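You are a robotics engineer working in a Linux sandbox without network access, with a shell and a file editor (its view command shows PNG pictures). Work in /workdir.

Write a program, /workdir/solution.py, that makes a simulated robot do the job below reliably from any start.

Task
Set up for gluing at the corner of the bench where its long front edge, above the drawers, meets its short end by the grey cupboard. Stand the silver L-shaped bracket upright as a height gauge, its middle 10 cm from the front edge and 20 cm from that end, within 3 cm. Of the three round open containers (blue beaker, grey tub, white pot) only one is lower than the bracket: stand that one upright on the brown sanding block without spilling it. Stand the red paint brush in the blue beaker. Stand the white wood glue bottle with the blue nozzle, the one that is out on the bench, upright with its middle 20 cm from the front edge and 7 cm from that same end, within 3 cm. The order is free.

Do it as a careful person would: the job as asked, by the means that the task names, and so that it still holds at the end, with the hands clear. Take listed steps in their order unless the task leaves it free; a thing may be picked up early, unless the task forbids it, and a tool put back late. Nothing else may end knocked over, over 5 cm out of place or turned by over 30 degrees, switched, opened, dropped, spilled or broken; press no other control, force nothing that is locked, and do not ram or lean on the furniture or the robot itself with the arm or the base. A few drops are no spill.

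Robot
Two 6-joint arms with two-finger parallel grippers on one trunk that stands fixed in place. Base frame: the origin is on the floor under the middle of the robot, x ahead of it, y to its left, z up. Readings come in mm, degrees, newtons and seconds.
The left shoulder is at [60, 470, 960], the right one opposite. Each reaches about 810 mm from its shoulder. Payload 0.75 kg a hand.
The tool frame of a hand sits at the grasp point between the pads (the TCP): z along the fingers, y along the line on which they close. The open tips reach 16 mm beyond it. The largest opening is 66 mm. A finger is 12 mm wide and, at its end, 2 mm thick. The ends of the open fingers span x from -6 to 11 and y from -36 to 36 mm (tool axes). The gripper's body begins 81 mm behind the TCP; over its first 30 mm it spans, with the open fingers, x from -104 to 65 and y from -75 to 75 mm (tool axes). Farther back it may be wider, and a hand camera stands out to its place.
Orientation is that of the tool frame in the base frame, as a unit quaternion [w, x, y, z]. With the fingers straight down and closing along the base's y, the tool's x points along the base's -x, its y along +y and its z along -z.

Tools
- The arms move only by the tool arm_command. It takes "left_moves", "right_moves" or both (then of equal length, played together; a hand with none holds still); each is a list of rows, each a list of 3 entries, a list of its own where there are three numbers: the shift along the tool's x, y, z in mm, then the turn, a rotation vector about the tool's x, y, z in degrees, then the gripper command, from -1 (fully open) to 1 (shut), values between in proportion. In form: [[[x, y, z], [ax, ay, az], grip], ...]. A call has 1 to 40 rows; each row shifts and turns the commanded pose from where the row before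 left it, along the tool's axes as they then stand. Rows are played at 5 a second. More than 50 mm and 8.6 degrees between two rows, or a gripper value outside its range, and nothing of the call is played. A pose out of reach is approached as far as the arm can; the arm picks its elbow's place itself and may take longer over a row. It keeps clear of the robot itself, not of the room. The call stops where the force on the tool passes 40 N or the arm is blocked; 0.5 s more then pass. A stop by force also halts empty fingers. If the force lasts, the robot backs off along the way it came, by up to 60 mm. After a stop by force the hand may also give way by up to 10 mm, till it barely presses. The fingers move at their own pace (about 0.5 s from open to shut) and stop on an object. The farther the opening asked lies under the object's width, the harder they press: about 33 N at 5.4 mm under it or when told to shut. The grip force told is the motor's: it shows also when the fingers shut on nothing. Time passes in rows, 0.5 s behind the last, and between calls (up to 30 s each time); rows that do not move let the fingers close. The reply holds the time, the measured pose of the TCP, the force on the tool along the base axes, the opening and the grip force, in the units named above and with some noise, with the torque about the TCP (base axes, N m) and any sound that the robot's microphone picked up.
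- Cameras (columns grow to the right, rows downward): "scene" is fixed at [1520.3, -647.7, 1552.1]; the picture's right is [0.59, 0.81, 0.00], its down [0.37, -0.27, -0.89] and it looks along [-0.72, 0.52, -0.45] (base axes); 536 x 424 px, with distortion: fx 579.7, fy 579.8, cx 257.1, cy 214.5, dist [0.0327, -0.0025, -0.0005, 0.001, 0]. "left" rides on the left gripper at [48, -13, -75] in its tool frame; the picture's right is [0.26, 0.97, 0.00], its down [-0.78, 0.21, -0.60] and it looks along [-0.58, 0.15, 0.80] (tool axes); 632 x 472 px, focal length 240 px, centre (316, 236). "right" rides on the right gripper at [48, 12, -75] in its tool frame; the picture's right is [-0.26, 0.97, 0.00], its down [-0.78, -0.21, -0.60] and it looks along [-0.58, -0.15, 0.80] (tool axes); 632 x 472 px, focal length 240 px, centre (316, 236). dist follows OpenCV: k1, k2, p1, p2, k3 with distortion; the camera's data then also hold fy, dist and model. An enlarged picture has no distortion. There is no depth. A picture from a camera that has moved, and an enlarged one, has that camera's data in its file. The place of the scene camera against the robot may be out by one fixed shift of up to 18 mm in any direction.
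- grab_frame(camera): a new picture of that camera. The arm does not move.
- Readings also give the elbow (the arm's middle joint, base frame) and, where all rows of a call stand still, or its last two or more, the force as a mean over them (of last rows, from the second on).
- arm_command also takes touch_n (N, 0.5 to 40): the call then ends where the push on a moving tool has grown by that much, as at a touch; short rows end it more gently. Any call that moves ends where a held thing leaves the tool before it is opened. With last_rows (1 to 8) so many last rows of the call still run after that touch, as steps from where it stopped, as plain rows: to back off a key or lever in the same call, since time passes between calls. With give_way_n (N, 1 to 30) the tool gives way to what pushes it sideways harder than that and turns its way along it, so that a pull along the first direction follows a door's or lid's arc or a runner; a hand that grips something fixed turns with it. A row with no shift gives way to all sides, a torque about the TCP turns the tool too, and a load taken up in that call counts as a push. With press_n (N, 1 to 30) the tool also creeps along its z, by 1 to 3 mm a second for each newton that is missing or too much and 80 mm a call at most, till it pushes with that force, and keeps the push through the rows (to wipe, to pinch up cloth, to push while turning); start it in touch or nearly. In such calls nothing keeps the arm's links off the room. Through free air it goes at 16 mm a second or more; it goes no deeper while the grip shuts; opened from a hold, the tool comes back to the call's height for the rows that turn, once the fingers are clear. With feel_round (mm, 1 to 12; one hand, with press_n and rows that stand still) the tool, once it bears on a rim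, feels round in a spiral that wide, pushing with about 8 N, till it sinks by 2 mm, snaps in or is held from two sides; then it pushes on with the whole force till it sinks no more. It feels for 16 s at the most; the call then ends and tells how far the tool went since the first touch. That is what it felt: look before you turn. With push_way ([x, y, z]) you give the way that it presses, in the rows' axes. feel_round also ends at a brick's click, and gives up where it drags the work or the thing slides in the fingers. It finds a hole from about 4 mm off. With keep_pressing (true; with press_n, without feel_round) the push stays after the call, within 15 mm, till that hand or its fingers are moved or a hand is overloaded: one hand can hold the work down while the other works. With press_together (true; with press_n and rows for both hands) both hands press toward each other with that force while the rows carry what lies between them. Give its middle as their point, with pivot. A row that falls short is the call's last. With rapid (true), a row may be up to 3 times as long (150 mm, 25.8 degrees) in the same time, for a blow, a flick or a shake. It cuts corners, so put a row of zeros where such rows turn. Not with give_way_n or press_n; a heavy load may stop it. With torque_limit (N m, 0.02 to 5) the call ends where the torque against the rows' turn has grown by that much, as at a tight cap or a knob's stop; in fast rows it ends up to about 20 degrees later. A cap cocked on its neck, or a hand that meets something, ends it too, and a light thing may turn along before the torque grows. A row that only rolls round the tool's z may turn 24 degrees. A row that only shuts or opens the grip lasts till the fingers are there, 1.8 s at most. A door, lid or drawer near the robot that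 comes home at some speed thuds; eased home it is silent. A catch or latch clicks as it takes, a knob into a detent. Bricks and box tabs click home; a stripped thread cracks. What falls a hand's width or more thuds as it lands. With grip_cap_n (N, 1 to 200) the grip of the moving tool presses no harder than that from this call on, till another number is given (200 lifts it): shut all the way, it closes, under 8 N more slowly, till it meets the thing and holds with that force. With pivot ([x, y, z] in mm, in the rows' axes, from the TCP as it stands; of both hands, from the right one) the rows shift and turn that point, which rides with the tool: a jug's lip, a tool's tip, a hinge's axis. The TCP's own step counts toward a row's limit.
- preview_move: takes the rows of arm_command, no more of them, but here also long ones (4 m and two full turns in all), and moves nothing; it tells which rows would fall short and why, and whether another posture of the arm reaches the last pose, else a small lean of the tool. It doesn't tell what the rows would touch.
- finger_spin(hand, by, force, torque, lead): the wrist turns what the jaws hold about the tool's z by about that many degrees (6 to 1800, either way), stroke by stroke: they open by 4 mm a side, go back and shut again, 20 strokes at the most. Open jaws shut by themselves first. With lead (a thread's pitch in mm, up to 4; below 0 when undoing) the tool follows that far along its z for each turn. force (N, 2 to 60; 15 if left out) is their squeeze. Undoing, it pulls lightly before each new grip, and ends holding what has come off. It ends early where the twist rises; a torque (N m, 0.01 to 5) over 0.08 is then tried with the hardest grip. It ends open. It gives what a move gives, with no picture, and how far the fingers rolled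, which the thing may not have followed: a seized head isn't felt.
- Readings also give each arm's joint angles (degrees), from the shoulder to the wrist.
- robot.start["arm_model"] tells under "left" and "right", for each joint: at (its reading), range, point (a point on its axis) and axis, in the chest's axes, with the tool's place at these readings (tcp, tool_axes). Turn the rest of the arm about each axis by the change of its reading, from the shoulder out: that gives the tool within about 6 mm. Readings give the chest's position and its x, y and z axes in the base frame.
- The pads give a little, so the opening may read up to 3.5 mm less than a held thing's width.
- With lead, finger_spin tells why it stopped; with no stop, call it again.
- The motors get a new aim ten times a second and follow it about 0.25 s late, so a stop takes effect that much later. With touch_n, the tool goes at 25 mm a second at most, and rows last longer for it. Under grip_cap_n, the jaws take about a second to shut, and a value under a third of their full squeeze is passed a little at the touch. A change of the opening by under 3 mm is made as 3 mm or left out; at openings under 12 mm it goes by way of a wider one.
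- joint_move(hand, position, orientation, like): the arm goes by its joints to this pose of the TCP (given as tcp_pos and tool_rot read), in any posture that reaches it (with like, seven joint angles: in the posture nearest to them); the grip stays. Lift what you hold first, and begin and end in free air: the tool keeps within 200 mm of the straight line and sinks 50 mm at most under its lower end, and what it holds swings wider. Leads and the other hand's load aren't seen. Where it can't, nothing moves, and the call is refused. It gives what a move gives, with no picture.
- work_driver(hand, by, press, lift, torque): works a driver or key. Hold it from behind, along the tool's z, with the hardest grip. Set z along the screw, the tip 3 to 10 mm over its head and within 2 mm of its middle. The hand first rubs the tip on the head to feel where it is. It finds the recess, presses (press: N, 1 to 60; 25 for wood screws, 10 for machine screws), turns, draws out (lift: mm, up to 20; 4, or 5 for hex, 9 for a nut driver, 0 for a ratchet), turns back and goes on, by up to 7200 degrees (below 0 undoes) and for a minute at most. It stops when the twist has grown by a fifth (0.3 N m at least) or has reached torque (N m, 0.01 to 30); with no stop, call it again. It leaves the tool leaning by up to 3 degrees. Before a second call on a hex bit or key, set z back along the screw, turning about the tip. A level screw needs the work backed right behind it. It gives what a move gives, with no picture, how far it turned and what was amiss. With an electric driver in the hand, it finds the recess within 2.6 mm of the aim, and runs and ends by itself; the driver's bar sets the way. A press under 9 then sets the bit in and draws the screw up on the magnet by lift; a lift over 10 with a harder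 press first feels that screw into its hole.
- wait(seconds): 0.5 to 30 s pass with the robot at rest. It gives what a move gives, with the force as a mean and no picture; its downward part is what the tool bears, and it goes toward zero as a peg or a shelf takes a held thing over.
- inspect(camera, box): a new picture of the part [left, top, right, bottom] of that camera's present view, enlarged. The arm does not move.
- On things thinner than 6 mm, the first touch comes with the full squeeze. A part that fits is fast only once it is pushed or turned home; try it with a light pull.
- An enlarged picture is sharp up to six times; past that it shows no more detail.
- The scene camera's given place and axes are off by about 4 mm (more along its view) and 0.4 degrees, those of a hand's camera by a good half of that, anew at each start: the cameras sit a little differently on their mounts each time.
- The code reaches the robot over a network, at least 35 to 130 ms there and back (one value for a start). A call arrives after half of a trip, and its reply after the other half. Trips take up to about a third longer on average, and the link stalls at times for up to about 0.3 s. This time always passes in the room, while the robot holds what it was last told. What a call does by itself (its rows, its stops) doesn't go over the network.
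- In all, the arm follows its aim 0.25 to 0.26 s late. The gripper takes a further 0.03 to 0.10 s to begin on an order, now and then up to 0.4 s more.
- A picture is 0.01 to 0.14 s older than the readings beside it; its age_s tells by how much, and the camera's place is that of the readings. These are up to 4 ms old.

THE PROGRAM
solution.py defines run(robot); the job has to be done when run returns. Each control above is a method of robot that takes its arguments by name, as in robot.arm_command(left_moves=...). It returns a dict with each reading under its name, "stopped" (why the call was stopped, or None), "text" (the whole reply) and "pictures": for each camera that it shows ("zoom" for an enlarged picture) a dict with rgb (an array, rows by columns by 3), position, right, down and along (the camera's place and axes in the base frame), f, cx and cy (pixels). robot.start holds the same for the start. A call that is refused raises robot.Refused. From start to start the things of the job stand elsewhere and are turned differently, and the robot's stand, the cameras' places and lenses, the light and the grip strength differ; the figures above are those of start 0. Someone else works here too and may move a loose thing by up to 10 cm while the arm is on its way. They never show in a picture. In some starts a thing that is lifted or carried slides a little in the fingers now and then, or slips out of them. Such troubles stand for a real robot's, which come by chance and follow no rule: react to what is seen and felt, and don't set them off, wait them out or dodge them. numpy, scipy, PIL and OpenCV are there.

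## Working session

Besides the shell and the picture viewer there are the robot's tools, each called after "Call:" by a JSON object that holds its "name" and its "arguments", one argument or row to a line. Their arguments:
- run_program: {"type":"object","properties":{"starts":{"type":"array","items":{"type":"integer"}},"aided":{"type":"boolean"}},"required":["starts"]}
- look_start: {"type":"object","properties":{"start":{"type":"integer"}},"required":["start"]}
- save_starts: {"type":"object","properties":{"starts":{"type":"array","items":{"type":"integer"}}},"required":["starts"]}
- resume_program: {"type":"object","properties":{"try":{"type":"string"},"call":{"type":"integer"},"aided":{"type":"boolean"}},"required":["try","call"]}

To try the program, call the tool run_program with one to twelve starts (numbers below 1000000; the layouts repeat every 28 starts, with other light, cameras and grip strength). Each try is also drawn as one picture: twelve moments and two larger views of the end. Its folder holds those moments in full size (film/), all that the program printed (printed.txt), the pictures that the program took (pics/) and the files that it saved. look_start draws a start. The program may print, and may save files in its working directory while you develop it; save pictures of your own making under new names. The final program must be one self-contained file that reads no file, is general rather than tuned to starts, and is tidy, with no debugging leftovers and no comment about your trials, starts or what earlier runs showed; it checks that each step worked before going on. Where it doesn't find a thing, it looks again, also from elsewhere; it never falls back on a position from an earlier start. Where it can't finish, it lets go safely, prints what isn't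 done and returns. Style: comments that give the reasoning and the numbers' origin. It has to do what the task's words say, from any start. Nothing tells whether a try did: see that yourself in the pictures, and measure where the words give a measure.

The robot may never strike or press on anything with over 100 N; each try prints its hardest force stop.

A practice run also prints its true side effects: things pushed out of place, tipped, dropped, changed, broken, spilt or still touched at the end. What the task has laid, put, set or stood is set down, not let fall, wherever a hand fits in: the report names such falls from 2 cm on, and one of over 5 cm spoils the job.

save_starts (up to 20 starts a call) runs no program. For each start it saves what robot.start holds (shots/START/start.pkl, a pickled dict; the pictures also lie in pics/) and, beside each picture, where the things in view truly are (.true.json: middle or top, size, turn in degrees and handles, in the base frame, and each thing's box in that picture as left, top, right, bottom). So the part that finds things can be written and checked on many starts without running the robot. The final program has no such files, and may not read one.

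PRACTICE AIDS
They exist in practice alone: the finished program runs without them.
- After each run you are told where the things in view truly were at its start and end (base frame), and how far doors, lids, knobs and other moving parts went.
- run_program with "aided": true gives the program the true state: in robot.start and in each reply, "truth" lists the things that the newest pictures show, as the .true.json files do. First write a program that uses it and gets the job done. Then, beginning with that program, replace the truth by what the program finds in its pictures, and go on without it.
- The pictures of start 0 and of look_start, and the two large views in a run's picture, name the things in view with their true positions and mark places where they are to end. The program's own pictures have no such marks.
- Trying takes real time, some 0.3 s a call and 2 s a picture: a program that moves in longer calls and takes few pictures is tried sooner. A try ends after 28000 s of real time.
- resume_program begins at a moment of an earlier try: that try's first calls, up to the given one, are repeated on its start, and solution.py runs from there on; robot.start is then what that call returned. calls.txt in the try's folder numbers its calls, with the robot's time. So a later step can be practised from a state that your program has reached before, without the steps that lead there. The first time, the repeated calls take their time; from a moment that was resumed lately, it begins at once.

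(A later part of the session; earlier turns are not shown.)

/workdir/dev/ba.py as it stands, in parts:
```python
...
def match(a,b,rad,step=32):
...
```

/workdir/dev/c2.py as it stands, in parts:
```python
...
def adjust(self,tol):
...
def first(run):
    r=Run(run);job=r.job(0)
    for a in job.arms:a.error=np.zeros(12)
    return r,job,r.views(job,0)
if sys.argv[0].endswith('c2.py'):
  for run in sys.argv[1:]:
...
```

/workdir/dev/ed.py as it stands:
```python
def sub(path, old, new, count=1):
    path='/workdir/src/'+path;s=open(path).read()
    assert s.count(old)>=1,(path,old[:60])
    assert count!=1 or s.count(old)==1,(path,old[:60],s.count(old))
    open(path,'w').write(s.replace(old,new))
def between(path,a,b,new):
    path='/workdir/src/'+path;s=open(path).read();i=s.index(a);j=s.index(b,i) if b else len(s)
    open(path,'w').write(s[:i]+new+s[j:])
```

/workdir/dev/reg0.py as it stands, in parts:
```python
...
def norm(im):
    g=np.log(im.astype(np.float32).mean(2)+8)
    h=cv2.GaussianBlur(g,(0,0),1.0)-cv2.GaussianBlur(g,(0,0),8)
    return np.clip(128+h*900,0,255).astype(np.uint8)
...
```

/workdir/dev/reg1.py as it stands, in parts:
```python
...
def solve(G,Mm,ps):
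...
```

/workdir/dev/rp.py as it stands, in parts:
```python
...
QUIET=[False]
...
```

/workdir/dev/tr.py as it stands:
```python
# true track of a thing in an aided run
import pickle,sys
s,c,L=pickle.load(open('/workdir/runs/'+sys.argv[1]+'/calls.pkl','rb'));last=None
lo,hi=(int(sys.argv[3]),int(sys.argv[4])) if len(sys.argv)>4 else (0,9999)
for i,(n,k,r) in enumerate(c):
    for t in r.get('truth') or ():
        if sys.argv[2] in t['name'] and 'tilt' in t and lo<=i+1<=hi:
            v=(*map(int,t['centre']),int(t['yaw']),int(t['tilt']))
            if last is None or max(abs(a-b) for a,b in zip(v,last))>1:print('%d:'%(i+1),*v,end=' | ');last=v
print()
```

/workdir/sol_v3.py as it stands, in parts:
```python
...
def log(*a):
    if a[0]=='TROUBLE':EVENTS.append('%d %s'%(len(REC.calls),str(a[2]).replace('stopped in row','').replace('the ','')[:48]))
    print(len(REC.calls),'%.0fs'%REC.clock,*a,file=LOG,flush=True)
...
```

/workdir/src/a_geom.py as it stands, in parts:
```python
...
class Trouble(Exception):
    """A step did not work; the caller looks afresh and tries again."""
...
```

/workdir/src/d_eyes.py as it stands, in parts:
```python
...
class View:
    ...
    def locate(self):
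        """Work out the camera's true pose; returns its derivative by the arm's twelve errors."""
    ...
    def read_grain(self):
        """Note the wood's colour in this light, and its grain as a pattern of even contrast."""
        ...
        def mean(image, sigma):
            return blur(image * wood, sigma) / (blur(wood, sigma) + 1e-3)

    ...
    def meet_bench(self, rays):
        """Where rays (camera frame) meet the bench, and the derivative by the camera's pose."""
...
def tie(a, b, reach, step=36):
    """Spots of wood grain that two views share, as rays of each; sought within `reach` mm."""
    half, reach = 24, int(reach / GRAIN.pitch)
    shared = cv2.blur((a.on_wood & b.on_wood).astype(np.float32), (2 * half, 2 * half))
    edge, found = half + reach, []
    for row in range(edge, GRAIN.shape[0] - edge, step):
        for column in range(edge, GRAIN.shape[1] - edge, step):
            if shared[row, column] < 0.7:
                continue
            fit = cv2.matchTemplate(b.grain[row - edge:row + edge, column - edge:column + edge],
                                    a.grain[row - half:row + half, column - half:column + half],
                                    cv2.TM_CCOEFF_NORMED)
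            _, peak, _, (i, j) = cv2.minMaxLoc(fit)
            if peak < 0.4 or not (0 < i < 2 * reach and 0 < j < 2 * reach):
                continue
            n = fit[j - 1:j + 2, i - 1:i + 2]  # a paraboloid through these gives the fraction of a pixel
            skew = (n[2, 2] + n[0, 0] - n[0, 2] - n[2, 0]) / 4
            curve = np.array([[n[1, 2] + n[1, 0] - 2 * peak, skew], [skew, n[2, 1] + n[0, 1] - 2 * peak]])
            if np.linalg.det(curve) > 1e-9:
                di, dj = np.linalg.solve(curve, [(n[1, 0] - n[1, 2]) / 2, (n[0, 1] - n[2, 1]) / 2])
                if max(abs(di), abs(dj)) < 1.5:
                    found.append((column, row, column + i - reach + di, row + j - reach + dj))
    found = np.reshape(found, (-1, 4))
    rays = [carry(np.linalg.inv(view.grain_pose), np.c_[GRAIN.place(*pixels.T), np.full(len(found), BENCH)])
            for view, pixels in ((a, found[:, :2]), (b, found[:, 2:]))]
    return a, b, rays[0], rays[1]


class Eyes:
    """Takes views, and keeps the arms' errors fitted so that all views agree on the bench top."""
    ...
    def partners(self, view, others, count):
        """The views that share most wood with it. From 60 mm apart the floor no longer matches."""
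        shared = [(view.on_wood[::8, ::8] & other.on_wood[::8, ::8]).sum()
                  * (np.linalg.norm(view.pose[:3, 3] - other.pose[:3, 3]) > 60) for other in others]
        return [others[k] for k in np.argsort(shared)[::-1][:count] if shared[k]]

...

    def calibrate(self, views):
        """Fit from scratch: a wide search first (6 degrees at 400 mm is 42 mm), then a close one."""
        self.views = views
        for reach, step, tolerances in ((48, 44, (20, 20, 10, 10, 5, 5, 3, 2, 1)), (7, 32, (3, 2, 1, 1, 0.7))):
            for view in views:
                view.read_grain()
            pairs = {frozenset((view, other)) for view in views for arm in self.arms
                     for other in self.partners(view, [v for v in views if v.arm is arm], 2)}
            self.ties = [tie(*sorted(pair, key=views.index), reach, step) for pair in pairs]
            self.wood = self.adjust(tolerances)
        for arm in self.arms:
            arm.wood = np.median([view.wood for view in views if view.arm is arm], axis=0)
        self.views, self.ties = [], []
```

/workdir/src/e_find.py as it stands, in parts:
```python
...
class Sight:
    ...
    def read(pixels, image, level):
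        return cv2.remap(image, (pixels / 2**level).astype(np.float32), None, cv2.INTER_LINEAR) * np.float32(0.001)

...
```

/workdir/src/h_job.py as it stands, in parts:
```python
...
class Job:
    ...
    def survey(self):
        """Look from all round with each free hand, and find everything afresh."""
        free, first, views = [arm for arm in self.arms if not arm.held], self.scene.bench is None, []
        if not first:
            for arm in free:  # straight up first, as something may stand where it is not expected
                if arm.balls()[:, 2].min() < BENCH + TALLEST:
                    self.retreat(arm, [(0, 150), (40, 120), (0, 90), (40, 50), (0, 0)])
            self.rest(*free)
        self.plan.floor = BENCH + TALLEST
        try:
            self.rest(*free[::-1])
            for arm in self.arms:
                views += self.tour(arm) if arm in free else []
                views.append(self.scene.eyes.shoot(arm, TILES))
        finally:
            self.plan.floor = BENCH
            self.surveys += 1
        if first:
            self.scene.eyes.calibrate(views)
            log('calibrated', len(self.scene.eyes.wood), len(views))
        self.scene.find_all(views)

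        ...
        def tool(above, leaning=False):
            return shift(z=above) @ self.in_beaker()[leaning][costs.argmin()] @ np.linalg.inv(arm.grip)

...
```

View /workdir/o.png

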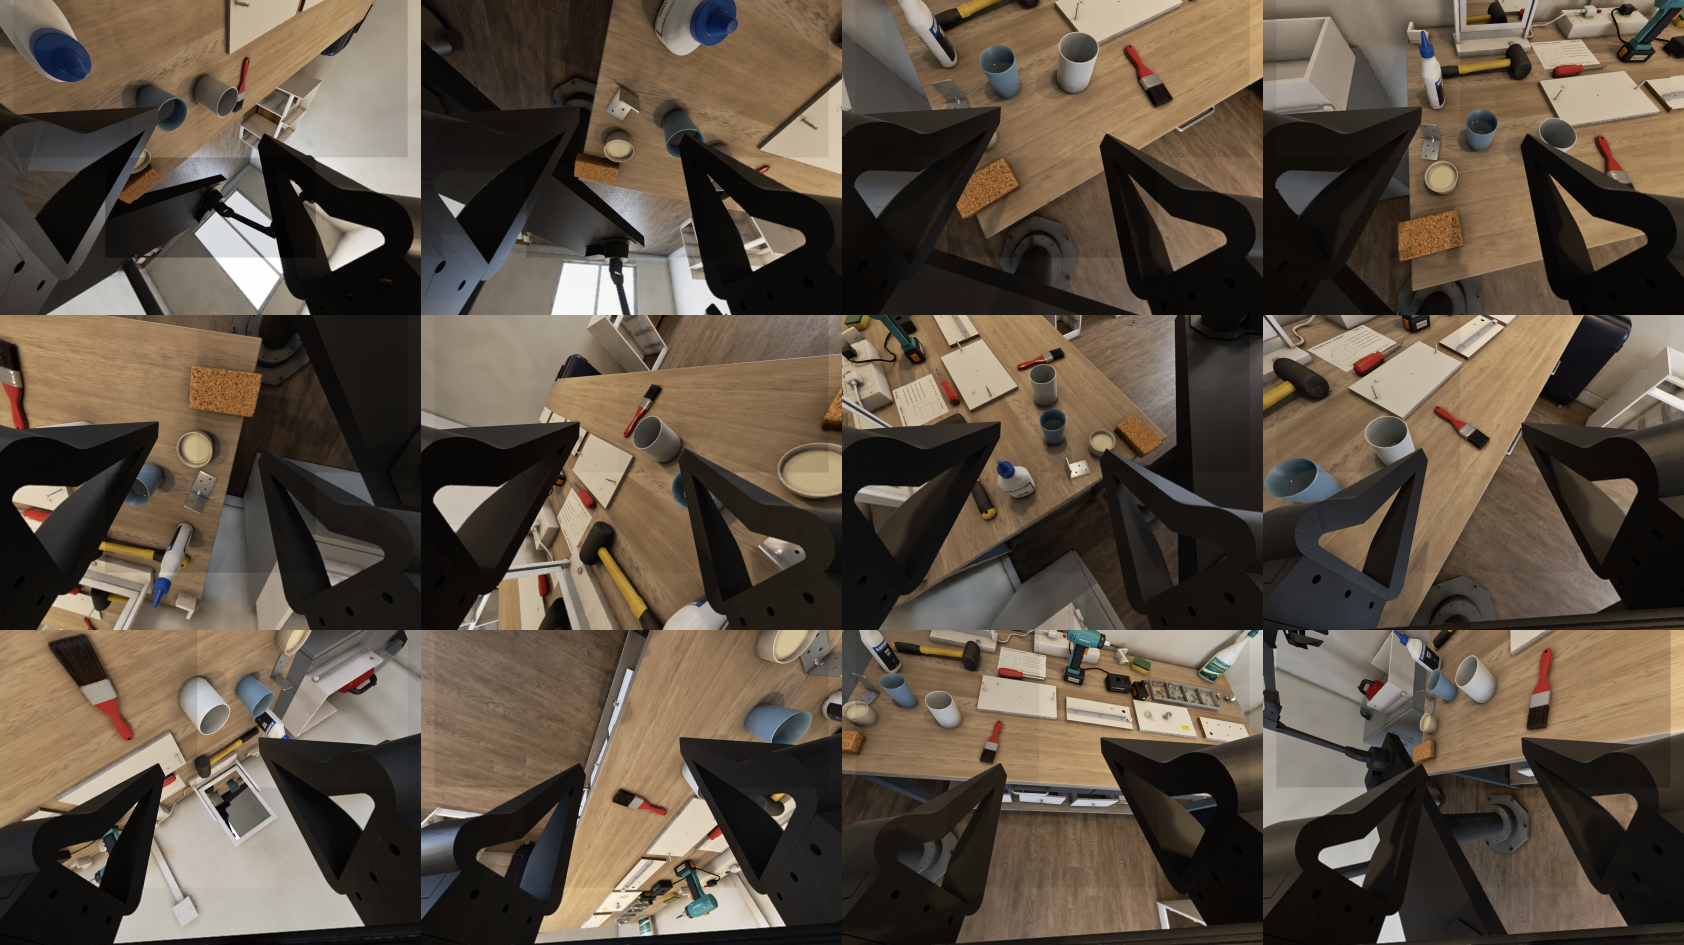

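```bash
cd /workdir; cat > dev/c3.py <<'E'
exec(open('/workdir/dev/c2.py').read().split("if sys.argv[0].endswith")[0])
for run in sys.argv[1:]:
    if run[0]=='-':continue
    r,job,views=first(run);self=job.scene.eyes;self.views=views
    for it,(reach, step, tolerances) in enumerate([(48, 44, (20, 20, 10, 10, 5, 5, 3, 2, 1))]*1):
        for view in views: view.read_grain()
        pairs = {frozenset((view, other)) for view in views for arm in self.arms
                     for other in self.partners(view, [v for v in views if v.arm is arm], 2)}
        self.ties = [tie(*sorted(pair, key=views.index), reach, step) for pair in pairs]
        def rep():
            out=[]
            for a,b,ra,rb in sorted(self.ties,key=lambda t:(views.index(t[0]),views.index(t[1]))):
                m=a.meet_bench(ra)[0]-b.meet_bench(rb)[0];md=np.median(m,axis=0)
                out.append('%d-%d:%d,%d(%d/%d)'%(views.index(a),views.index(b),*md,(np.linalg.norm(m-md,axis=1)<10).sum(),len(m)))
            print(*out)
        rep();self.adjust(tolerances);rep();self.adjust((50,50,50,30,30,20,20));rep()
E
export OMP_NUM_THREADS=1 OPENBLAS_NUM_THREADS=1; python3 dev/c3.py 016_start17 016_start21
```

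```text
0-2:4,5(1/24) 0-6:12,-17(42/47) 0-10:11,0(3/26) 0-11:5,-3(2/24) 1-3:-15,19(5/34) 1-6:-4,-31(34/40) 1-10:-11,20(5/28) 1-11:0,2(0/15) 2-3:17,0(45/71) 2-4:-7,-11(33/54) 2-5:-1,14(3/27) 2-6:-9,-7(4/36) 2-7:-9,-25(3/43) 2-8:2,-10(2/24) 2-9:-7,-21(13/59) 2-10:-12,-17(4/71) 2-11:-1,-8(2/36) 3-6:4,7(1/22) 3-10:-24,-7(0/45) 3-11:-12,7(2/24) 4-6:-17,-9(1/21) 4-9:2,-12(25/44) 4-10:-10,18(10/30) 5-6:-4,-22(70/86) 5-7:-3,0(5/39) 5-10:-1,-2(4/40) 6-7:10,-13(2/34) 6-8:20,-3(2/17) 6-9:0,12(3/45) 6-10:-1,3(4/49) 6-11:5,-3(6/38) 7-8:3,16(26/43) 7-9:-3,6(75/90) 7-10:9,27(25/62) 8-10:-6,21(47/56) 9-10:7,23(28/66) 9-11:1,25(17/53) 10-11:14,1(59/64)
 adjust 431 ties 1627 [[-0.9, 0.5, -0.2, 2.4, 2.0, 2.6], [-1.2, -0.1, -0.1, 1.9, 2.4, 0.8]]
0-2:6,-39(1/24) 0-6:1,0(46/47) 0-10:21,-53(1/26) 0-11:4,-62(1/24) 1-3:-9,12(15/34) 1-6:0,-3(36/40) 1-10:-1,5(5/28) 1-11:14,-41(0/15) 2-3:0,0(66/71) 2-4:0,-3(52/54) 2-5:-20,80(2/27) 2-6:-27,71(3/36) 2-7:0,28(1/43) 2-8:0,0(11/24) 2-9:0,0(38/59) 2-10:0,0(50/71) 2-11:0,0(22/36) 3-6:-4,73(2/22) 3-10:0,0(29/45) 3-11:0,0(15/24) 4-6:-28,39(2/21) 4-9:1,5(44/44) 4-10:1,2(19/30) 5-6:-5,-11(75/86) 5-7:9,-7(2/39) 5-10:23,-61(2/40) 6-7:29,-43(1/34) 6-8:35,-53(1/17) 6-9:17,-28(0/45) 6-10:21,-69(3/49) 6-11:16,-83(5/38) 7-8:0,0(41/43) 7-9:0,0(78/90) 7-10:0,0(47/62) 8-10:0,0(48/56) 9-10:0,0(57/66) 9-11:0,0(47/53) 10-11:0,0(61/64)
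 adjust 117 ties 1627 [[-0.9, 0.7, -0.3, 1.3, 1.4, 1.5], [-1.6, -0.3, -0.2, 1.8, 2.1, 0.9]]
0-2:6,-13(3/24) 0-6:6,0(46/47) 0-10:23,-21(1/26) 0-11:4,-36(1/24) 1-3:-14,16(6/34) 1-6:0,-10(36/40) 1-10:-6,13(8/28) 1-11:11,-23(0/15) 2-3:5,0(66/71) 2-4:-2,-6(44/54) 2-5:-12,54(3/27) 2-6:-23,42(2/36) 2-7:0,26(1/43) 2-8:2,0(11/24) 2-9:0,0(38/59) 2-10:0,-1(47/71) 2-11:0,-1(23/36) 3-6:0,51(2/22) 3-10:-4,-2(28/45) 3-11:-3,0(16/24) 4-6:-22,12(1/21) 4-9:2,7(44/44) 4-10:0,7(19/30) 5-6:-4,-12(74/86) 5-7:3,16(0/39) 5-10:14,-36(4/40) 6-7:22,-15(2/34) 6-8:27,-29(1/17) 6-9:16,0(0/45) 6-10:14,-42(2/49) 6-11:11,-54(4/38) 7-8:0,0(41/43) 7-9:0,1(78/90) 7-10:0,0(47/62) 8-10:0,0(48/56) 9-10:-1,0(57/66) 9-11:0,0(47/53) 10-11:1,0(61/64)
0-2:21,-28(11/30) 0-6:-19,-9(55/59) 0-7:3,-16(0/15) 0-10:-10,11(0/17) 1-5:7,-31(21/52) 1-6:-16,-5(44/68) 1-10:-22,12(1/17) 1-11:-14,-16(1/12) 2-3:-1,-4(71/79) 2-4:-22,5(15/42) 2-5:-25,-8(8/42) 2-6:-17,3(3/45) 2-7:-1,-37(19/48) 2-8:-3,-33(6/19) 2-9:2,-27(18/72) 2-10:9,-6(2/34) 2-11:-14,-34(1/18) 3-6:-29,4(1/25) 3-10:-7,-1(0/27) 3-11:-16,-12(0/16) 4-6:-20,12(40/56) 4-9:6,-31(4/16) 4-10:-6,-12(1/10) 5-6:-15,26(58/88) 5-7:9,-8(1/22) 5-10:-15,10(1/19) 6-7:-1,-8(3/32) 6-8:-13,0(1/3) 6-9:-5,-10(0/23) 6-10:-13,-1(3/25) 6-11:-3,-4(0/13) 7-9:14,23(46/70) 7-10:-10,-13(0/27) 8-10:-21,-31(3/21) 8-11:-9,-24(25/52) 9-10:-7,10(1/29) 9-11:-23,-34(8/37) 10-11:3,33(73/92)
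 adjust 403 ties 1372 [[1.9, 0.2, 0.1, -2.6, 3.0, -0.7], [0.5, -0.2, -0.2, 0.5, 1.7, -2.2]]
0-2:0,0(20/30) 0-6:0,0(58/59) 0-7:-17,41(0/15) 0-10:-29,70(3/17) 1-5:0,0(51/52) 1-6:0,0(63/68) 1-10:-26,60(2/17) 1-11:-13,1(1/12) 2-3:0,0(73/79) 2-4:0,0(36/42) 2-5:14,0(0/42) 2-6:35,-21(1/45) 2-7:6,-8(18/48) 2-8:-8,-33(11/19) 2-9:5,-14(35/72) 2-10:15,29(3/34) 2-11:-13,-11(0/18) 3-6:20,0(0/25) 3-10:19,31(1/27) 3-11:-6,2(0/16) 4-6:0,0(55/56) 4-9:-2,-14(10/16) 4-10:-6,39(2/10) 5-6:0,0(72/88) 5-7:-32,18(3/22) 5-10:-44,27(1/19) 6-7:-52,60(0/32) 6-8:-16,29(0/3) 6-9:-69,30(2/23) 6-10:-47,43(3/25) 6-11:-39,26(2/13) 7-9:0,0(62/70) 7-10:-16,-18(0/27) 8-10:-6,4(0/21) 8-11:-1,-23(36/52) 9-10:2,30(1/29) 9-11:-16,-35(6/37) 10-11:-1,6(61/92)
 adjust 160 ties 1372 [[1.3, 0.5, 0.1, -2.4, 3.1, -0.8], [0.9, -0.9, 0.2, -0.4, 1.8, -2.2]]
0-2:0,-1(20/30) 0-6:0,0(58/59) 0-7:-20,49(0/15) 0-10:-22,83(3/17) 1-5:-1,0(51/52) 1-6:0,0(63/68) 1-10:-22,78(2/17) 1-11:-6,18(1/12) 2-3:0,0(73/79) 2-4:0,0(36/42) 2-5:9,1(0/42) 2-6:31,-15(1/45) 2-7:0,0(16/48) 2-8:-11,-23(11/19) 2-9:0,-4(44/72) 2-10:16,46(3/34) 2-11:-12,6(0/18) 3-6:14,0(0/25) 3-10:16,49(1/27) 3-11:-2,21(0/16) 4-6:-1,1(55/56) 4-9:-2,-8(10/16) 4-10:-3,55(0/10) 5-6:0,0(72/88) 5-7:-40,23(1/22) 5-10:-37,40(1/19) 6-7:-54,70(0/32) 6-8:-13,34(0/3) 6-9:-75,35(2/23) 6-10:-39,60(3/25) 6-11:-31,40(3/13) 7-9:0,0(62/70) 7-10:1,-9(0/27) 8-10:-2,16(0/21) 8-11:3,-14(47/52) 9-10:14,28(1/29) 9-11:-6,-32(4/37) 10-11:0,5(76/92)
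```

```bash
cd /workdir
cat > /tmp/e.py <<'E'
exec(open('/workdir/dev/ed.py').read())
sub('d_eyes.py','''    found = np.reshape(found, (-1, 4))
''','''    # Where the true match is out of reach, chance ones turn up. Those do not map plane to plane
    # together: any four do, but hardly eight.
    found = np.reshape(found, (-1, 4))
    agree = cv2.findHomography(found[:, :2], found[:, 2:], cv2.RANSAC, 2.0)[1] if len(found) >= 8 else [0]
    found = found[np.flatnonzero(agree) if np.sum(agree) >= 8 else []]
''')
between('d_eyes.py','    def calibrate(self, views):','        for arm in self.arms:\n            arm.wood','''    def match(self, reach, step, tolerances):
        """Tie each view to its best partners and fit. Returns the share of those pairs that agree."""
        views = self.views
        for view in views:
            view.read_grain()
        pairs = {tuple(sorted((k, views.index(other)))) for k, view in enumerate(views) for arm in self.arms
                 for other in self.partners(view, [v for v in views if v.arm is arm], 2)}
        self.ties = [tie(views[a], views[b], reach, step) for a, b in sorted(pairs)]
        self.wood = self.adjust(tolerances)
        return np.mean([len(rays) > 0 for _, _, rays, _ in self.ties])

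    def calibrate(self, views):
        """Fit from scratch, by wide searches and then a close one.

        Six degrees at 400 mm are 42 mm, and two views may err in opposite ways. So at first only
        some pairs meet, but their fit brings the others within reach.
        """
        self.views = views
        for reach in (50, 50, 75, 100, 50):
            if self.match(reach, 44, (40, 40, 20, 20, 10, 5, 3, 2, 1)) > 0.85:
                break
        share = self.match(7, 32, (3, 2, 1, 1, 0.7))
        log('calibrated', len(self.wood), len(views), round(share, 2), reach, [arm.error[:6].round(1) for arm in self.arms])
''')
sub('h_job.py',"""            log('calibrated', len(self.scene.eyes.wood), len(views))
""","")
E
python3 /tmp/e.py; cat dev/ed.py; tail -32 src/d_eyes.py;export OMP_NUM_THREADS=1 OPENBLAS_NUM_THREADS=1; python3 dev/c2.py 016_start16 016_start17 016_start21 -v
```

```text
def sub(path, old, new, count=1):
    path='/workdir/src/'+path;s=open(path).read()
    assert s.count(old)>=1,(path,old[:60])
    assert count!=1 or s.count(old)==1,(path,old[:60],s.count(old))
    open(path,'w').write(s.replace(old,new))
def between(path,a,b,new):
    path='/workdir/src/'+path;s=open(path).read();i=s.index(a);j=s.index(b,i) if b else len(s)
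    open(path,'w').write(s[:i]+new+s[j:])
            for view in self.views:
                view.own = now[own + index[view]]
        for view in self.views:
            view.locate()
        return np.vstack(agreed)

    def match(self, reach, step, tolerances):
        """Tie each view to its best partners and fit. Returns the share of those pairs that agree."""
        views = self.views
        for view in views:
            view.read_grain()
        pairs = {tuple(sorted((k, views.index(other)))) for k, view in enumerate(views) for arm in self.arms
                 for other in self.partners(view, [v for v in views if v.arm is arm], 2)}
        self.ties = [tie(views[a], views[b], reach, step) for a, b in sorted(pairs)]
        self.wood = self.adjust(tolerances)
        return np.mean([len(rays) > 0 for _, _, rays, _ in self.ties])

    def calibrate(self, views):
        """Fit from scratch, by wide searches and then a close one.

        Six degrees at 400 mm are 42 mm, and two views may err in opposite ways. So at first only
        some pairs meet, but their fit brings the others within reach.
        """
        self.views = views
        for reach in (50, 50, 75, 100, 50):
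            if self.match(reach, 44, (40, 40, 20, 20, 10, 5, 3, 2, 1)) > 0.85:
                break
        share = self.match(7, 32, (3, 2, 1, 1, 0.7))
        log('calibrated', len(self.wood), len(views), round(share, 2), reach, [arm.error[:6].round(1) for arm in self.arms])
        for arm in self.arms:
            arm.wood = np.median([view.wood for view in views if view.arm is arm], axis=0)
        self.views, self.ties = [], []
 adjust 1926 ties 2235 [[0.3, -0.0, -0.2, -0.4, 0.1, -1.7], [-1.0, -0.3, 0.1, 1.7, 1.1, -0.7]]
    0-2:40/46 0-6:58/60 0-10:26/35 0-11:14/22 1-3:47/50 1-6:59/60 1-10:26/33 1-11:16/25 2-3:67/73 2-4:55/59 2-5:64/69 2-6:79/86 2-7:76/84 2-8:45/48 2-9:71/82 2-10:87/97 2-11:56/70 3-6:64/71 3-7:39/43 3-10:54/59 4-6:60/67 4-10:37/48 4-11:30/35 5-6:66/72 5-7:42/50 5-10:49/61 6-7:50/56 6-8:33/41 6-9:53/66 6-10:60/71 6-11:39/57 7-9:65/65 7-10:52/60 8-10:51/57 8-11:44/49 9-10:63/73 9-11:45/51 10-11:78/84
    own [0.22 0.11 0.24 0.19 0.22 0.12 0.12 0.27 0.08 0.19 0.16 0.11]
 adjust 4807 ties 5232 [[0.3, -0.1, -0.0, -0.4, 0.1, -1.7], [-1.0, -0.4, 0.2, 1.8, 1.1, -0.7]]
    0-2:98/108 0-6:106/118 0-10:79/92 0-11:82/87 1-3:82/95 1-6:111/120 1-10:80/87 1-11:65/75 2-3:144/166 2-4:118/125 2-5:147/155 2-6:177/199 2-7:181/193 2-8:100/110 2-9:180/185 2-10:203/216 2-11:148/158 3-6:140/154 3-10:133/148 3-11:97/107 4-6:130/142 4-9:97/102 4-10:95/107 5-6:135/157 5-7:120/125 5-10:127/136 6-7:127/136 6-8:79/91 6-9:142/149 6-10:165/181 6-11:127/134 7-9:152/157 7-10:168/178 8-10:114/131 8-11:100/113 9-10:172/182 9-11:114/123 10-11:175/190
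    own [0.24 0.14 0.31 0.26 0.29 0.14 0.15 0.37 0.1  0.28 0.17 0.09]
calibrated 4807 12 1.0 50 [array([ 0.3, -0.1, -0. , -0.4,  0.1, -1.7]), array([-1. , -0.4,  0.2,  1.8,  1.1, -0.7])]
016_start16 7s [array([144., 118.,  90.], dtype=float32), array([142., 115.,  84.], dtype=float32)] [171, 204, 421, 302, 247, 305, 439, 348, 183, 353, 425, 280]
 adjust 735 ties 863 [[-1.4, -0.3, 0.2, 3.6, 2.6, 2.6], [-0.7, -0.1, 0.0, 1.9, 2.4, 0.7]]
    0-2:0/0 0-6:43/47 0-10:0/0 0-11:0/0 1-3:4/17 1-6:36/37 1-10:7/14 1-11:0/0 2-3:59/63 2-4:50/52 2-5:0/0 2-6:0/0 2-7:11/15 2-8:0/0 2-9:28/34 2-10:28/40 2-11:11/15 3-6:0/0 3-10:14/22 3-11:7/13 4-6:0/0 4-9:37/42 4-10:17/20 5-6:67/69 5-7:1/8 5-10:0/0 6-7:0/0 6-8:0/0 6-9:0/0 6-10:0/0 6-11:0/0 7-8:28/33 7-9:72/74 7-10:39/43 8-10:38/41 9-10:54/58 9-11:41/47 10-11:52/59
    own [0.08 0.07 0.09 0.06 0.1  0.02 0.06 0.03 0.02 0.04 0.05 0.05]
 adjust 2189 ties 2312 [[-1.5, -0.1, 0.0, 3.8, 2.7, 2.6], [-0.7, -0.1, 0.1, 1.9, 2.4, 0.6]]
    0-2:38/40 0-6:48/49 0-9:36/36 0-11:37/38 1-3:44/45 1-6:54/57 1-10:38/41 1-11:40/45 2-3:53/58 2-4:45/46 2-5:68/69 2-6:92/96 2-7:79/81 2-8:44/47 2-9:83/84 2-10:90/92 2-11:66/69 3-6:47/53 3-10:47/53 3-11:36/40 4-6:48/49 4-9:42/42 4-10:27/31 5-6:81/82 5-7:66/68 5-10:63/66 6-7:71/73 6-8:37/42 6-9:80/83 6-10:79/86 6-11:67/71 7-9:73/76 7-10:72/72 8-10:49/54 8-11:48/52 9-10:75/76 9-11:64/65 10-11:82/85
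    own [0.22 0.17 0.23 0.21 0.22 0.11 0.07 0.12 0.06 0.09 0.07 0.1 ]
 adjust 4453 ties 4700 [[-1.5, -0.1, 0.1, 3.8, 2.7, 2.6], [-0.8, -0.1, 0.1, 2.0, 2.4, 0.6]]
    0-2:85/85 0-6:98/104 0-9:73/77 0-11:70/77 1-3:84/88 1-6:107/114 1-10:78/82 1-11:81/85 2-3:103/105 2-4:93/97 2-5:138/144 2-6:195/205 2-7:156/163 2-8:92/96 2-9:168/171 2-10:184/189 2-11:127/132 3-6:97/117 3-10:101/119 3-11:73/82 4-6:96/99 4-9:81/82 4-10:59/69 5-6:157/166 5-7:128/130 5-10:118/128 6-7:136/144 6-8:77/84 6-9:159/167 6-10:154/172 6-11:134/140 7-9:158/164 7-10:156/160 8-10:108/118 8-11:99/100 9-10:163/168 9-11:119/122 10-11:149/155
    own [0.24 0.22 0.29 0.29 0.29 0.15 0.09 0.16 0.1  0.14 0.09 0.13]
calibrated 4453 12 1.0 50 [array([-1.5, -0.1,  0.1,  3.8,  2.7,  2.6]), array([-0.8, -0.1,  0.1,  2. ,  2.4,  0.6])]
016_start17 10s [array([140., 113.,  87.], dtype=float32), array([146., 117.,  89.], dtype=float32)] [149, 187, 351, 250, 188, 320, 420, 334, 179, 340, 391, 265]
 adjust 636 ties 714 [[-0.0, 0.2, 0.1, -2.6, 3.0, -0.7], [1.8, 0.5, -1.0, -3.2, 0.6, -3.7]]
    0-2:10/13 0-6:52/57 0-7:0/0 0-10:0/0 1-5:45/48 1-6:60/62 1-10:0/0 1-11:0/0 2-3:61/67 2-4:23/27 2-5:9/12 2-6:5/8 2-7:21/25 2-8:7/11 2-9:39/48 2-10:0/0 2-11:6/8 3-6:5/9 3-10:0/0 3-11:0/0 4-6:39/47 4-9:0/0 4-10:0/0 5-6:61/64 5-7:0/0 5-10:0/0 6-7:0/0 6-8:0/0 6-9:0/0 6-10:0/0 6-11:0/0 7-9:62/64 7-10:0/0 8-10:0/0 8-11:40/46 9-10:0/0 9-11:8/13 10-11:79/85
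    own [0.07 0.05 0.11 0.06 0.07 0.05 0.07 0.04 0.03 0.03 0.02 0.03]
 adjust 2470 ties 2598 [[0.2, 0.3, -0.0, -2.7, 3.0, -0.6], [1.9, 0.5, -0.8, -3.3, 0.6, -3.8]]
    0-5:50/54 0-6:59/63 0-10:51/53 0-11:42/46 1-3:48/52 1-6:60/60 1-10:48/52 1-11:36/38 2-3:72/73 2-4:48/48 2-5:91/95 2-6:83/88 2-7:88/90 2-8:49/52 2-9:86/88 2-10:100/107 2-11:70/71 3-6:45/48 3-7:42/44 3-10:65/70 4-6:45/47 4-10:50/52 4-11:43/43 5-6:83/86 5-7:74/77 5-10:94/98 6-7:67/68 6-8:44/45 6-9:77/81 6-10:87/93 6-11:67/71 7-9:71/72 7-10:84/90 8-10:67/70 8-11:50/52 9-10:92/93 9-11:67/69 10-11:94/99
    own [0.19 0.08 0.18 0.15 0.14 0.12 0.07 0.16 0.11 0.13 0.11 0.14]
 adjust 5086 ties 5352 [[0.2, 0.3, -0.1, -2.7, 3.0, -0.6], [1.9, 0.5, -0.9, -3.3, 0.6, -3.8]]
    0-5:104/111 0-6:120/128 0-10:107/109 0-11:90/96 1-3:91/95 1-6:110/114 1-10:95/99 1-11:76/76 2-3:148/153 2-4:98/98 2-5:196/200 2-6:174/182 2-7:179/191 2-8:106/112 2-9:173/178 2-10:220/233 2-11:147/152 3-5:123/126 3-7:85/95 3-10:131/141 4-6:89/93 4-10:99/108 4-11:85/89 5-6:178/187 5-7:145/157 5-10:193/201 6-7:129/138 6-8:86/92 6-9:155/162 6-10:178/187 6-11:133/144 7-9:148/150 7-10:188/200 8-10:123/138 8-11:98/103 9-10:185/190 9-11:125/132 10-11:181/192
    own [0.22 0.12 0.23 0.21 0.19 0.15 0.08 0.18 0.15 0.15 0.15 0.17]
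calibrated 5086 12 1.0 50 [array([ 0.2,  0.3, -0.1, -2.7,  3. , -0.6]), array([ 1.9,  0.5, -0.9, -3.3,  0.6, -3.8])]
016_start21 11s [array([142., 115.,  87.], dtype=float32), array([146., 120.,  94.], dtype=float32)] [177, 205, 411, 279, 193, 339, 421, 374, 194, 347, 430, 292]
```

```bash
cd /workdir; cat > dev/c4.py <<'E'
exec(open('/workdir/dev/c2.py').read().split("if sys.argv[0].endswith")[0])
Eyes.adjust=adj;QUIET[0]=True
M=Eyes.match;SH=[]
def match(s,*a):SH.append(round(float(M(s,*a)),2));return SH[-1]
Eyes.match=match
rng=np.random.default_rng(int(sys.argv[1]))
for run in sys.argv[2:]:
    r,job,views=first(run);job.scene.eyes.calibrate(views);true=[a.error.copy() for a in job.arms];orig=[(v.q,v.told) for v in views]
    for trial in range(3):
        want=[rng.choice([-1,1],6)*rng.uniform(.5,1,6)*[2.5,1,1.5,6,5,6] for a in job.arms]
        for v,(q,told) in zip(views,orig):
            k=job.arms.index(v.arm);v.q=q+true[k][:6]-want[k];v.told=v.arm.chain.tool(v.q)@np.linalg.solve(v.arm.chain.tool(q),told);v.own=np.zeros(6)
        for a in job.arms:a.error=np.zeros(12)
        for v in views:v.locate()
        SH.clear();t0=time.time()
        try:job.scene.eyes.calibrate(views)
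        except Trouble as e:print(e)
        print(run,SH,'%.0fs'%(time.time()-t0),len(job.scene.eyes.wood),[abs(a.error[:6]-w).max().round(2) for a,w in zip(job.arms,want)],flush=True)
E
export OMP_NUM_THREADS=1 OPENBLAS_NUM_THREADS=1; python3 dev/c4.py 1 016_start16 016_start19 016_start15 > a.txt & python3 dev/c4.py 2 016_start7 016_start18 016_start10 > b.txt; wait; cat a.txt b.txt
```

```text
016_start16 [0.32, 1.0, 1.0] 11s 4764 [np.float64(0.01), np.float64(0.03)]
016_start16 [0.33, 1.0, 1.0] 11s 4773 [np.float64(0.05), np.float64(0.04)]
016_start16 [0.42, 1.0, 1.0] 11s 4768 [np.float64(0.03), np.float64(0.04)]
016_start19 [0.22, 1.0, 1.0] 9s 3817 [np.float64(0.03), np.float64(0.03)]
016_start19 [0.26, 0.95, 1.0] 10s 3810 [np.float64(0.03), np.float64(0.1)]
016_start19 [0.47, 1.0, 1.0] 9s 3784 [np.float64(0.03), np.float64(0.08)]
016_start15 [0.3, 1.0, 1.0] 10s 3973 [np.float64(0.04), np.float64(0.04)]
016_start15 [0.22, 1.0, 1.0] 10s 3977 [np.float64(0.05), np.float64(0.02)]
016_start15 [0.39, 1.0, 1.0] 10s 3995 [np.float64(0.04), np.float64(0.02)]
016_start7 [0.44, 1.0, 1.0] 10s 4533 [np.float64(0.06), np.float64(0.03)]
016_start7 [0.25, 1.0, 1.0] 10s 4532 [np.float64(0.01), np.float64(0.03)]
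016_start7 [0.26, 1.0, 1.0] 11s 4512 [np.float64(0.06), np.float64(0.06)]
016_start18 [0.32, 1.0, 1.0] 10s 4199 [np.float64(0.05), np.float64(0.03)]
016_start18 [0.26, 1.0, 1.0] 10s 4189 [np.float64(0.03), np.float64(0.01)]
016_start18 [0.31, 1.0, 1.0] 10s 4190 [np.float64(0.02), np.float64(0.04)]
016_start10 [0.29, 1.0, 1.0] 11s 4625 [np.float64(0.01), np.float64(0.07)]
016_start10 [0.45, 1.0, 1.0] 11s 4635 [np.float64(0.08), np.float64(0.03)]
016_start10 [0.26, 1.0, 1.0] 10s 4602 [np.float64(0.01), np.float64(0.02)]
```

```bash
cd /workdir; cat > /tmp/e.py <<'E'
exec(open('/workdir/dev/ed.py').read())
sub('d_eyes.py','for reach in (50, 50, 75, 100, 50):','for reach in (50, 50, 80, 50):')
sub('d_eyes.py','''        self.views, self.ties = [], []
''','''        self.views, self.ties = [], []
''',count=2)
s=open('/workdir/src/d_eyes.py').read()
s=s.rstrip('\n')+'''
        if share < 0.75:
            raise Trouble("the views do not agree on the bench top")
'''
open('/workdir/src/d_eyes.py','w').write(s)
E
python3 /tmp/e.py; tail -12 src/d_eyes.py; cat dev/show.py; python3 dev/show.py 016_start14 60 100;  python3 dev/show.py 016_start19 60 110
```

```text
        """
        self.views = views
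        for reach in (50, 50, 80, 50):
            if self.match(reach, 44, (40, 40, 20, 20, 10, 5, 3, 2, 1)) > 0.85:
                break
        share = self.match(7, 32, (3, 2, 1, 1, 0.7))
        log('calibrated', len(self.wood), len(views), round(share, 2), reach, [arm.error[:6].round(1) for arm in self.arms])
        for arm in self.arms:
            arm.wood = np.median([view.wood for view in views if view.arm is arm], axis=0)
        self.views, self.ties = [], []
        if share < 0.75:
            raise Trouble("the views do not agree on the bench top")
import re,sys
L=open((sys.argv[1] if '/' in sys.argv[1] else '/workdir/runs/'+sys.argv[1])+'/log.txt').read().split('\n');out=[];cur=None
lo,hi=(int(sys.argv[2]),int(sys.argv[3])) if len(sys.argv)>3 else (0,1e9);full=len(sys.argv)>4
for l in L:
    n=re.match(r'(\d+) ',l)
    if n and not lo<=int(n[1])<=hi:continue
    m=re.match(r'(\d+) \S+\s+fit (\w+) \[(.*?)\] \[(.*?)\]',l)
    if m:
        e,c=map(float,m[3].split());k=min(map(float,m[4].split()))
        if not full and (e*(c+.3)>.3 or k<.4):continue
        s='%s %.2f/%.2f(%.1f)'%(m[2][:3],e,c,k)
    else:
        if 'KNOWN' in l and not full or re.match(r'\s+[~^]',l) or not l:continue
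        s=re.sub(r'\[\[.*\]\]','',re.sub(r'\s+',' ',re.sub(r'^\d+ \d+s','',l)))
        s=re.sub(r'\d+\.\d{3,}',lambda m:'%.1f'%float(m[0]),s)[:170].replace('focus moved by','mv').replace('[ ','[').replace(' ]',']').replace('-0.,','0,').replace('-0. ','0 ').replace('. ',' ').replace(' 0 0 0 ',' ').replace('settle','s').strip()
    if out and (n and cur==n[1] or re.search(r's \d+\S* \S+$',out[-1])):out[-1]+=' '+s
    else:out.append((n[1]+' ' if n else '')+s)
    cur=n[1] if n else None
print('\n'.join(out))
65 calibrated 4776 12 corner [246.9 109.5] -44.8 [0.65 0.75] [32 18.] STEP bracket
69 mv [0.2 -0.2 -0.4] grip bracket left 0.79 30 [4 29 88 39 65 -101.] at -29 side 0 pitch 0
72 s 70.0 1.5 bra 0.15/0.50(1.1) bra 0.15/0.50(1.1) DOUBT bracket TROUBLE Trouble the bracket is no longer seen in its place
66 calibrated 3838 12 corner [284.5 -3.9] -45.6 [0.58 0.72] [10 20.] STEP bracket
70 mv [0 -1 -0.3] grip bracket left 2.42 30 [35 22 101 -17 18 23.] at -29 side 0 pitch 0
74 s 70.0 5.1 bra 0.01/0.53(1.4) bra 0.01/0.53(1.4) bra 0.15/0.57(0.9) bra 0.16/0.82(0.4) refound bracket [30.1 -119.6 88.] TROUBLE Moved the bracket has moved STEP bracket
84 bra 0.28/0.75(0.4) bra 0.19/0.82(0.6) bra 0.28/0.72(0.7) bra 0.10/0.56(0.7) DOUBT bracket TROUBLE Trouble the bracket is no longer seen in its place
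```

```bash
cd /workdir; grep -vE "fit |route" runs/016_start21/log.txt | tail -60 | cut -c1-220
```

```text
957 1586s KNOWN bea 549,169,850/0 blo 321,133,850/135 bot 595,339,850/37 tub 610,28,850/0 bru 658,-110,850/-139 pot 415,180,850/0 bra 521,231,850/-173
957 1586s STEP brush
963 1597s    focus moved by [-0.7 -2.5  0.   0.  -0.  -1.6]
963 1597s grip brush right 5.08 59.0 [ 27.  45.  66.  22.  32. 156.] at 30 side 5 pitch -40
965 1604s   settle 70.0 2.280206961125939
969 1604s    focus moved by [-0.4  0.9  0.   0.  -0.  -2.5]
971 1607s   settle 28 1.1850850898789
975 1607s    focus moved by [ 0.7  0.4  0.   0.  -0.   1. ]
978 1612s   settle 0 2.8139726689897087
982 1612s    focus moved by [-3.4 -0.9  0.   0.  -0.   3.7]
984 1616s   closed 40.3 25.9 [ 4.3  3.9 -1.1 -0.1  1.1  0.2]
990 1618s    in hand [-2.3 -2.7 -1.2 -3.3  2.7 -1.2] gap 11.785802841186523
990 1618s handover 0.93 [220. 140.  90.] [43. 39. 73. 68. 29. 38.]
996 1630s    in hand [-21.1  -0.2  15.3   7.   -0.1   0.2] gap -5.64146089553833
996 1630s TROUBLE Moved the brush has slid in the fingers
996 1630s KNOWN bea 549,169,850/0 blo 321,133,850/135 bot 595,339,850/37 tub 610,28,850/0 bru 463,101,935/-64 up[-0.02  0.86  0.52] pot 415,180,850/0 bra 521,231,850/-173
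996 1630s STEP brush
996 1630s handover 0.84 [290.  70.  90.] [39. 34. 69. 21. 54. 76.]
1002 1635s    in hand [-0.7  3.9 -1.8 10.2  0.4 -2.4] gap -3.7236547470092773
1002 1635s TROUBLE Moved the brush has slid in the fingers
1002 1635s KNOWN bea 549,169,850/0 blo 321,133,850/135 bot 595,339,850/37 tub 610,28,850/0 bru 462,-4,911/-62 up[0.33 0.71 0.62] pot 415,180,850/0 bra 521,231,850/-173
1002 1635s STEP brush
1002 1635s handover 0.97 [340.  70.  90.] [ 28.  30.  90.  78.  40. -12.]
1007 1640s    in hand [-0.5 -2.4  6.9 -9.7  1.9  2.3] gap -5.174368858337402
1007 1640s TROUBLE Moved the brush has slid in the fingers
1007 1640s KNOWN bea 549,169,850/0 blo 321,133,850/135 bot 595,339,850/37 tub 610,28,850/0 bru 485,-44,915/-49 up[0.32 0.92 0.23] pot 415,180,850/0 bra 521,231,850/-173
1007 1640s STEP brush
1007 1640s handover 1.04 [290.  70.  90.] [28. 42. 68. 65. 68. 19.]
1013 1646s    in hand [  2.5  -0.2 -13.2  -8.5  -8.8  -0.8] gap -3.347531318664551
1013 1646s TROUBLE Moved the brush has slid in the fingers
1013 1646s KNOWN bea 549,169,850/0 blo 321,133,850/135 bot 595,339,850/37 tub 610,28,850/0 bru 442,-10,929/-40 up[0.05 0.78 0.63] pot 415,180,850/0 bra 521,231,850/-173
1013 1646s STEP brush
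1013 1646s handover 0.86 [340.  70.  90.] [23. 45. 62. 63. 74. 19.]
1018 1650s    in hand [-0.4  0.  -0.4  2.9  0.4  0.1] gap -2.6346940994262695
1018 1650s grip brush left 0.16 36 [41. 41. 59. 40. 69. -8.] at -68 side 90 pitch 10
1022 1659s   settle 70.0 0.7105284173867527
1026 1659s    in hand [-0.3  0.4  2.5  4.4  2.2 -0.4] gap -3.350632667541504
1026 1659s    refound beaker [ 63.7 137.8   0.    0.    0.    0. ]
1026 1659s    DOUBT bottle
1026 1659s    DOUBT bracket
1026 1659s TROUBLE Trouble the bracket is no longer seen in its place
1070 1713s KNOWN bea 549,169,850/0 blo 321,133,850/135 bot 595,339,850/36 tub 610,27,850/0 bru 476,-46,929/-39 up[0.03 0.81 0.58] pot 415,180,850/0 bra 521,230,850/-173
1070 1713s ASIDE
1070 1713s TROUBLE Blocked no room to set the brush down
1111 1761s KNOWN bea 549,170,850/0 blo 321,133,850/135 bot 595,339,850/36 tub 609,26,850/0 bru 476,-46,925/-39 up[0.03 0.81 0.59] pot 415,180,850/0 bra 521,231,850/-173
1111 1761s ASIDE
1111 1761s TROUBLE Blocked no room to set the brush down
1152 1811s KNOWN bea 549,169,850/0 blo 320,133,850/136 bot 595,339,850/34 tub 610,27,850/0 bru 476,-47,924/-39 up[0.03 0.81 0.59] pot 415,180,850/0 bra 521,231,850/-173
1152 1811s ASIDE
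1152 1811s TROUBLE Blocked no room to set the brush down
1193 1852s KNOWN bea 549,169,850/0 blo 320,133,850/135 bot 595,339,850/33 tub 610,25,850/0 bru 476,-47,924/-39 up[0.03 0.81 0.59] pot 415,179,850/0 bra 521,231,850/-173
1193 1852s ASIDE
1193 1852s TROUBLE Blocked no room to set the brush down
1233 1900s KNOWN bea 549,169,850/0 blo 321,133,850/136 bot 595,339,850/33 tub 610,26,850/0 bru 476,-46,923/-39 up[0.03 0.81 0.59] pot 415,180,850/0 bra 521,231,850/-173
1233 1900s ASIDE
1233 1900s TROUBLE Blocked no room to set the brush down
1274 1942s KNOWN bea 549,170,850/0 blo 321,133,850/136 bot 595,339,850/34 tub 609,26,850/0 bru 476,-46,923/-39 up[0.03 0.81 0.59] pot 415,180,850/0 bra 521,231,850/-173
1274 1942s ASIDE
1274 1942s TROUBLE Blocked no room to set the brush down
1279 1968s KNOWN bea 549,170,850/0 blo 321,133,850/136 bot 595,339,850/34 tub 609,26,850/0 bru 476,-46,923/-39 up[0.03 0.81 0.59] pot 415,180,850/0 bra 521,231,850/-173
```

```bash
cd /workdir; export OMP_NUM_THREADS=1 OPENBLAS_NUM_THREADS=1; python3 dev/tr.py 016_start14 'angle bracket' 0 140; python3 dev/tr.py 016_start19 'angle bracket' 0 150; grep KNOWN runs/016_start14/log.txt runs/016_start19/log.txt | cut -c1-200; python3 dev/rp.py 016_start14 | head -5;  python3 dev/rp.py 016_start19 | head -6
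```

```text
1: 503 309 880 -178 0 | 71: 492 254 880 169 0 | 
1: 530 199 880 64 0 | 72: 539 123 880 81 0 | 73: 542 103 880 81 0 | 
runs/016_start14/log.txt:65 92s KNOWN bea 515,150,850/0 blo 351,114,850/14 bot 623,241,850/131 tub 628,40,850/0 bru 509,-113,850/-46 pot 408,234,850/0 bra 499,312,850/-177
runs/016_start14/log.txt:142 225s KNOWN bea 515,149,850/0 blo 350,113,850/15 bot 622,240,850/130 tub 627,40,850/0 bru 509,-114,850/-47 pot 408,234,850/0 bra 489,257,850/168
runs/016_start14/log.txt:339 433s KNOWN bea 514,150,850/0 blo 352,110,850/16 bot 438,205,850/104 tub 627,40,850/0 bru 520,122,936/102 up[-0.94 -0.    0.35] pot 354,112,880/-19 bra 462,40,850/-119
runs/016_start19/log.txt:66 93s KNOWN bea 548,7,850/0 blo 379,-4,850/35 bot 655,160,850/131 tub 665,-78,850/0 bru 703,-299,850/133 pot 453,114,850/0 bra 532,192,850/63
runs/016_start19/log.txt:78 129s KNOWN bea 548,7,850/0 blo 379,-4,850/35 bot 655,160,850/131 tub 665,-78,850/0 bru 703,-299,850/133 pot 453,114,850/0 bra 653,164,850/150
runs/016_start19/log.txt:147 221s KNOWN bea 548,8,850/0 blo 378,-4,850/35 bot 655,160,850/131 tub 665,-78,850/0 bru 703,-299,850/133 pot 453,114,850/0 bra 543,96,850/79
runs/016_start19/log.txt:217 295s KNOWN bea 548,8,850/0 blo 378,-4,850/35 bot 655,160,850/131 tub 665,-78,850/0 bru 703,-299,850/133 pot 452,105,873/0 up[ 0.   -0.21  0.98] bra 496,-74,850/45
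runs/016_start19/log.txt:249 350s KNOWN bea 548,8,850/0 blo 376,-3,850/35 bot 655,160,850/131 tub 665,-78,850/0 bru 644,-309,850/133 pot 376,-1,880/-10 bra 496,-74,850/45
runs/016_start19/log.txt:387 505s KNOWN bea 547,9,850/0 blo 376,-3,850/35 bot 476,86,850/148 tub 665,-78,850/0 bru 543,-10,943/70 up[-0.93  0.   -0.38] pot 376,-5,880/-10 bra 497,-76,850/45
0 find_all 65 None [None, None]
1 look 65 bracket [None, None]
2 look 72 bracket [None, None]
3 find_all 142 None [None, None]
4 look 142 bracket [None, None]
0 find_all 66 None [None, None]
1 look 66 bracket [None, None]
2 look 74 bracket [None, None]
3 look 80 bracket [None, None]
4 find_all 147 None [None, None]
5 look 147 bracket [None, None]
```

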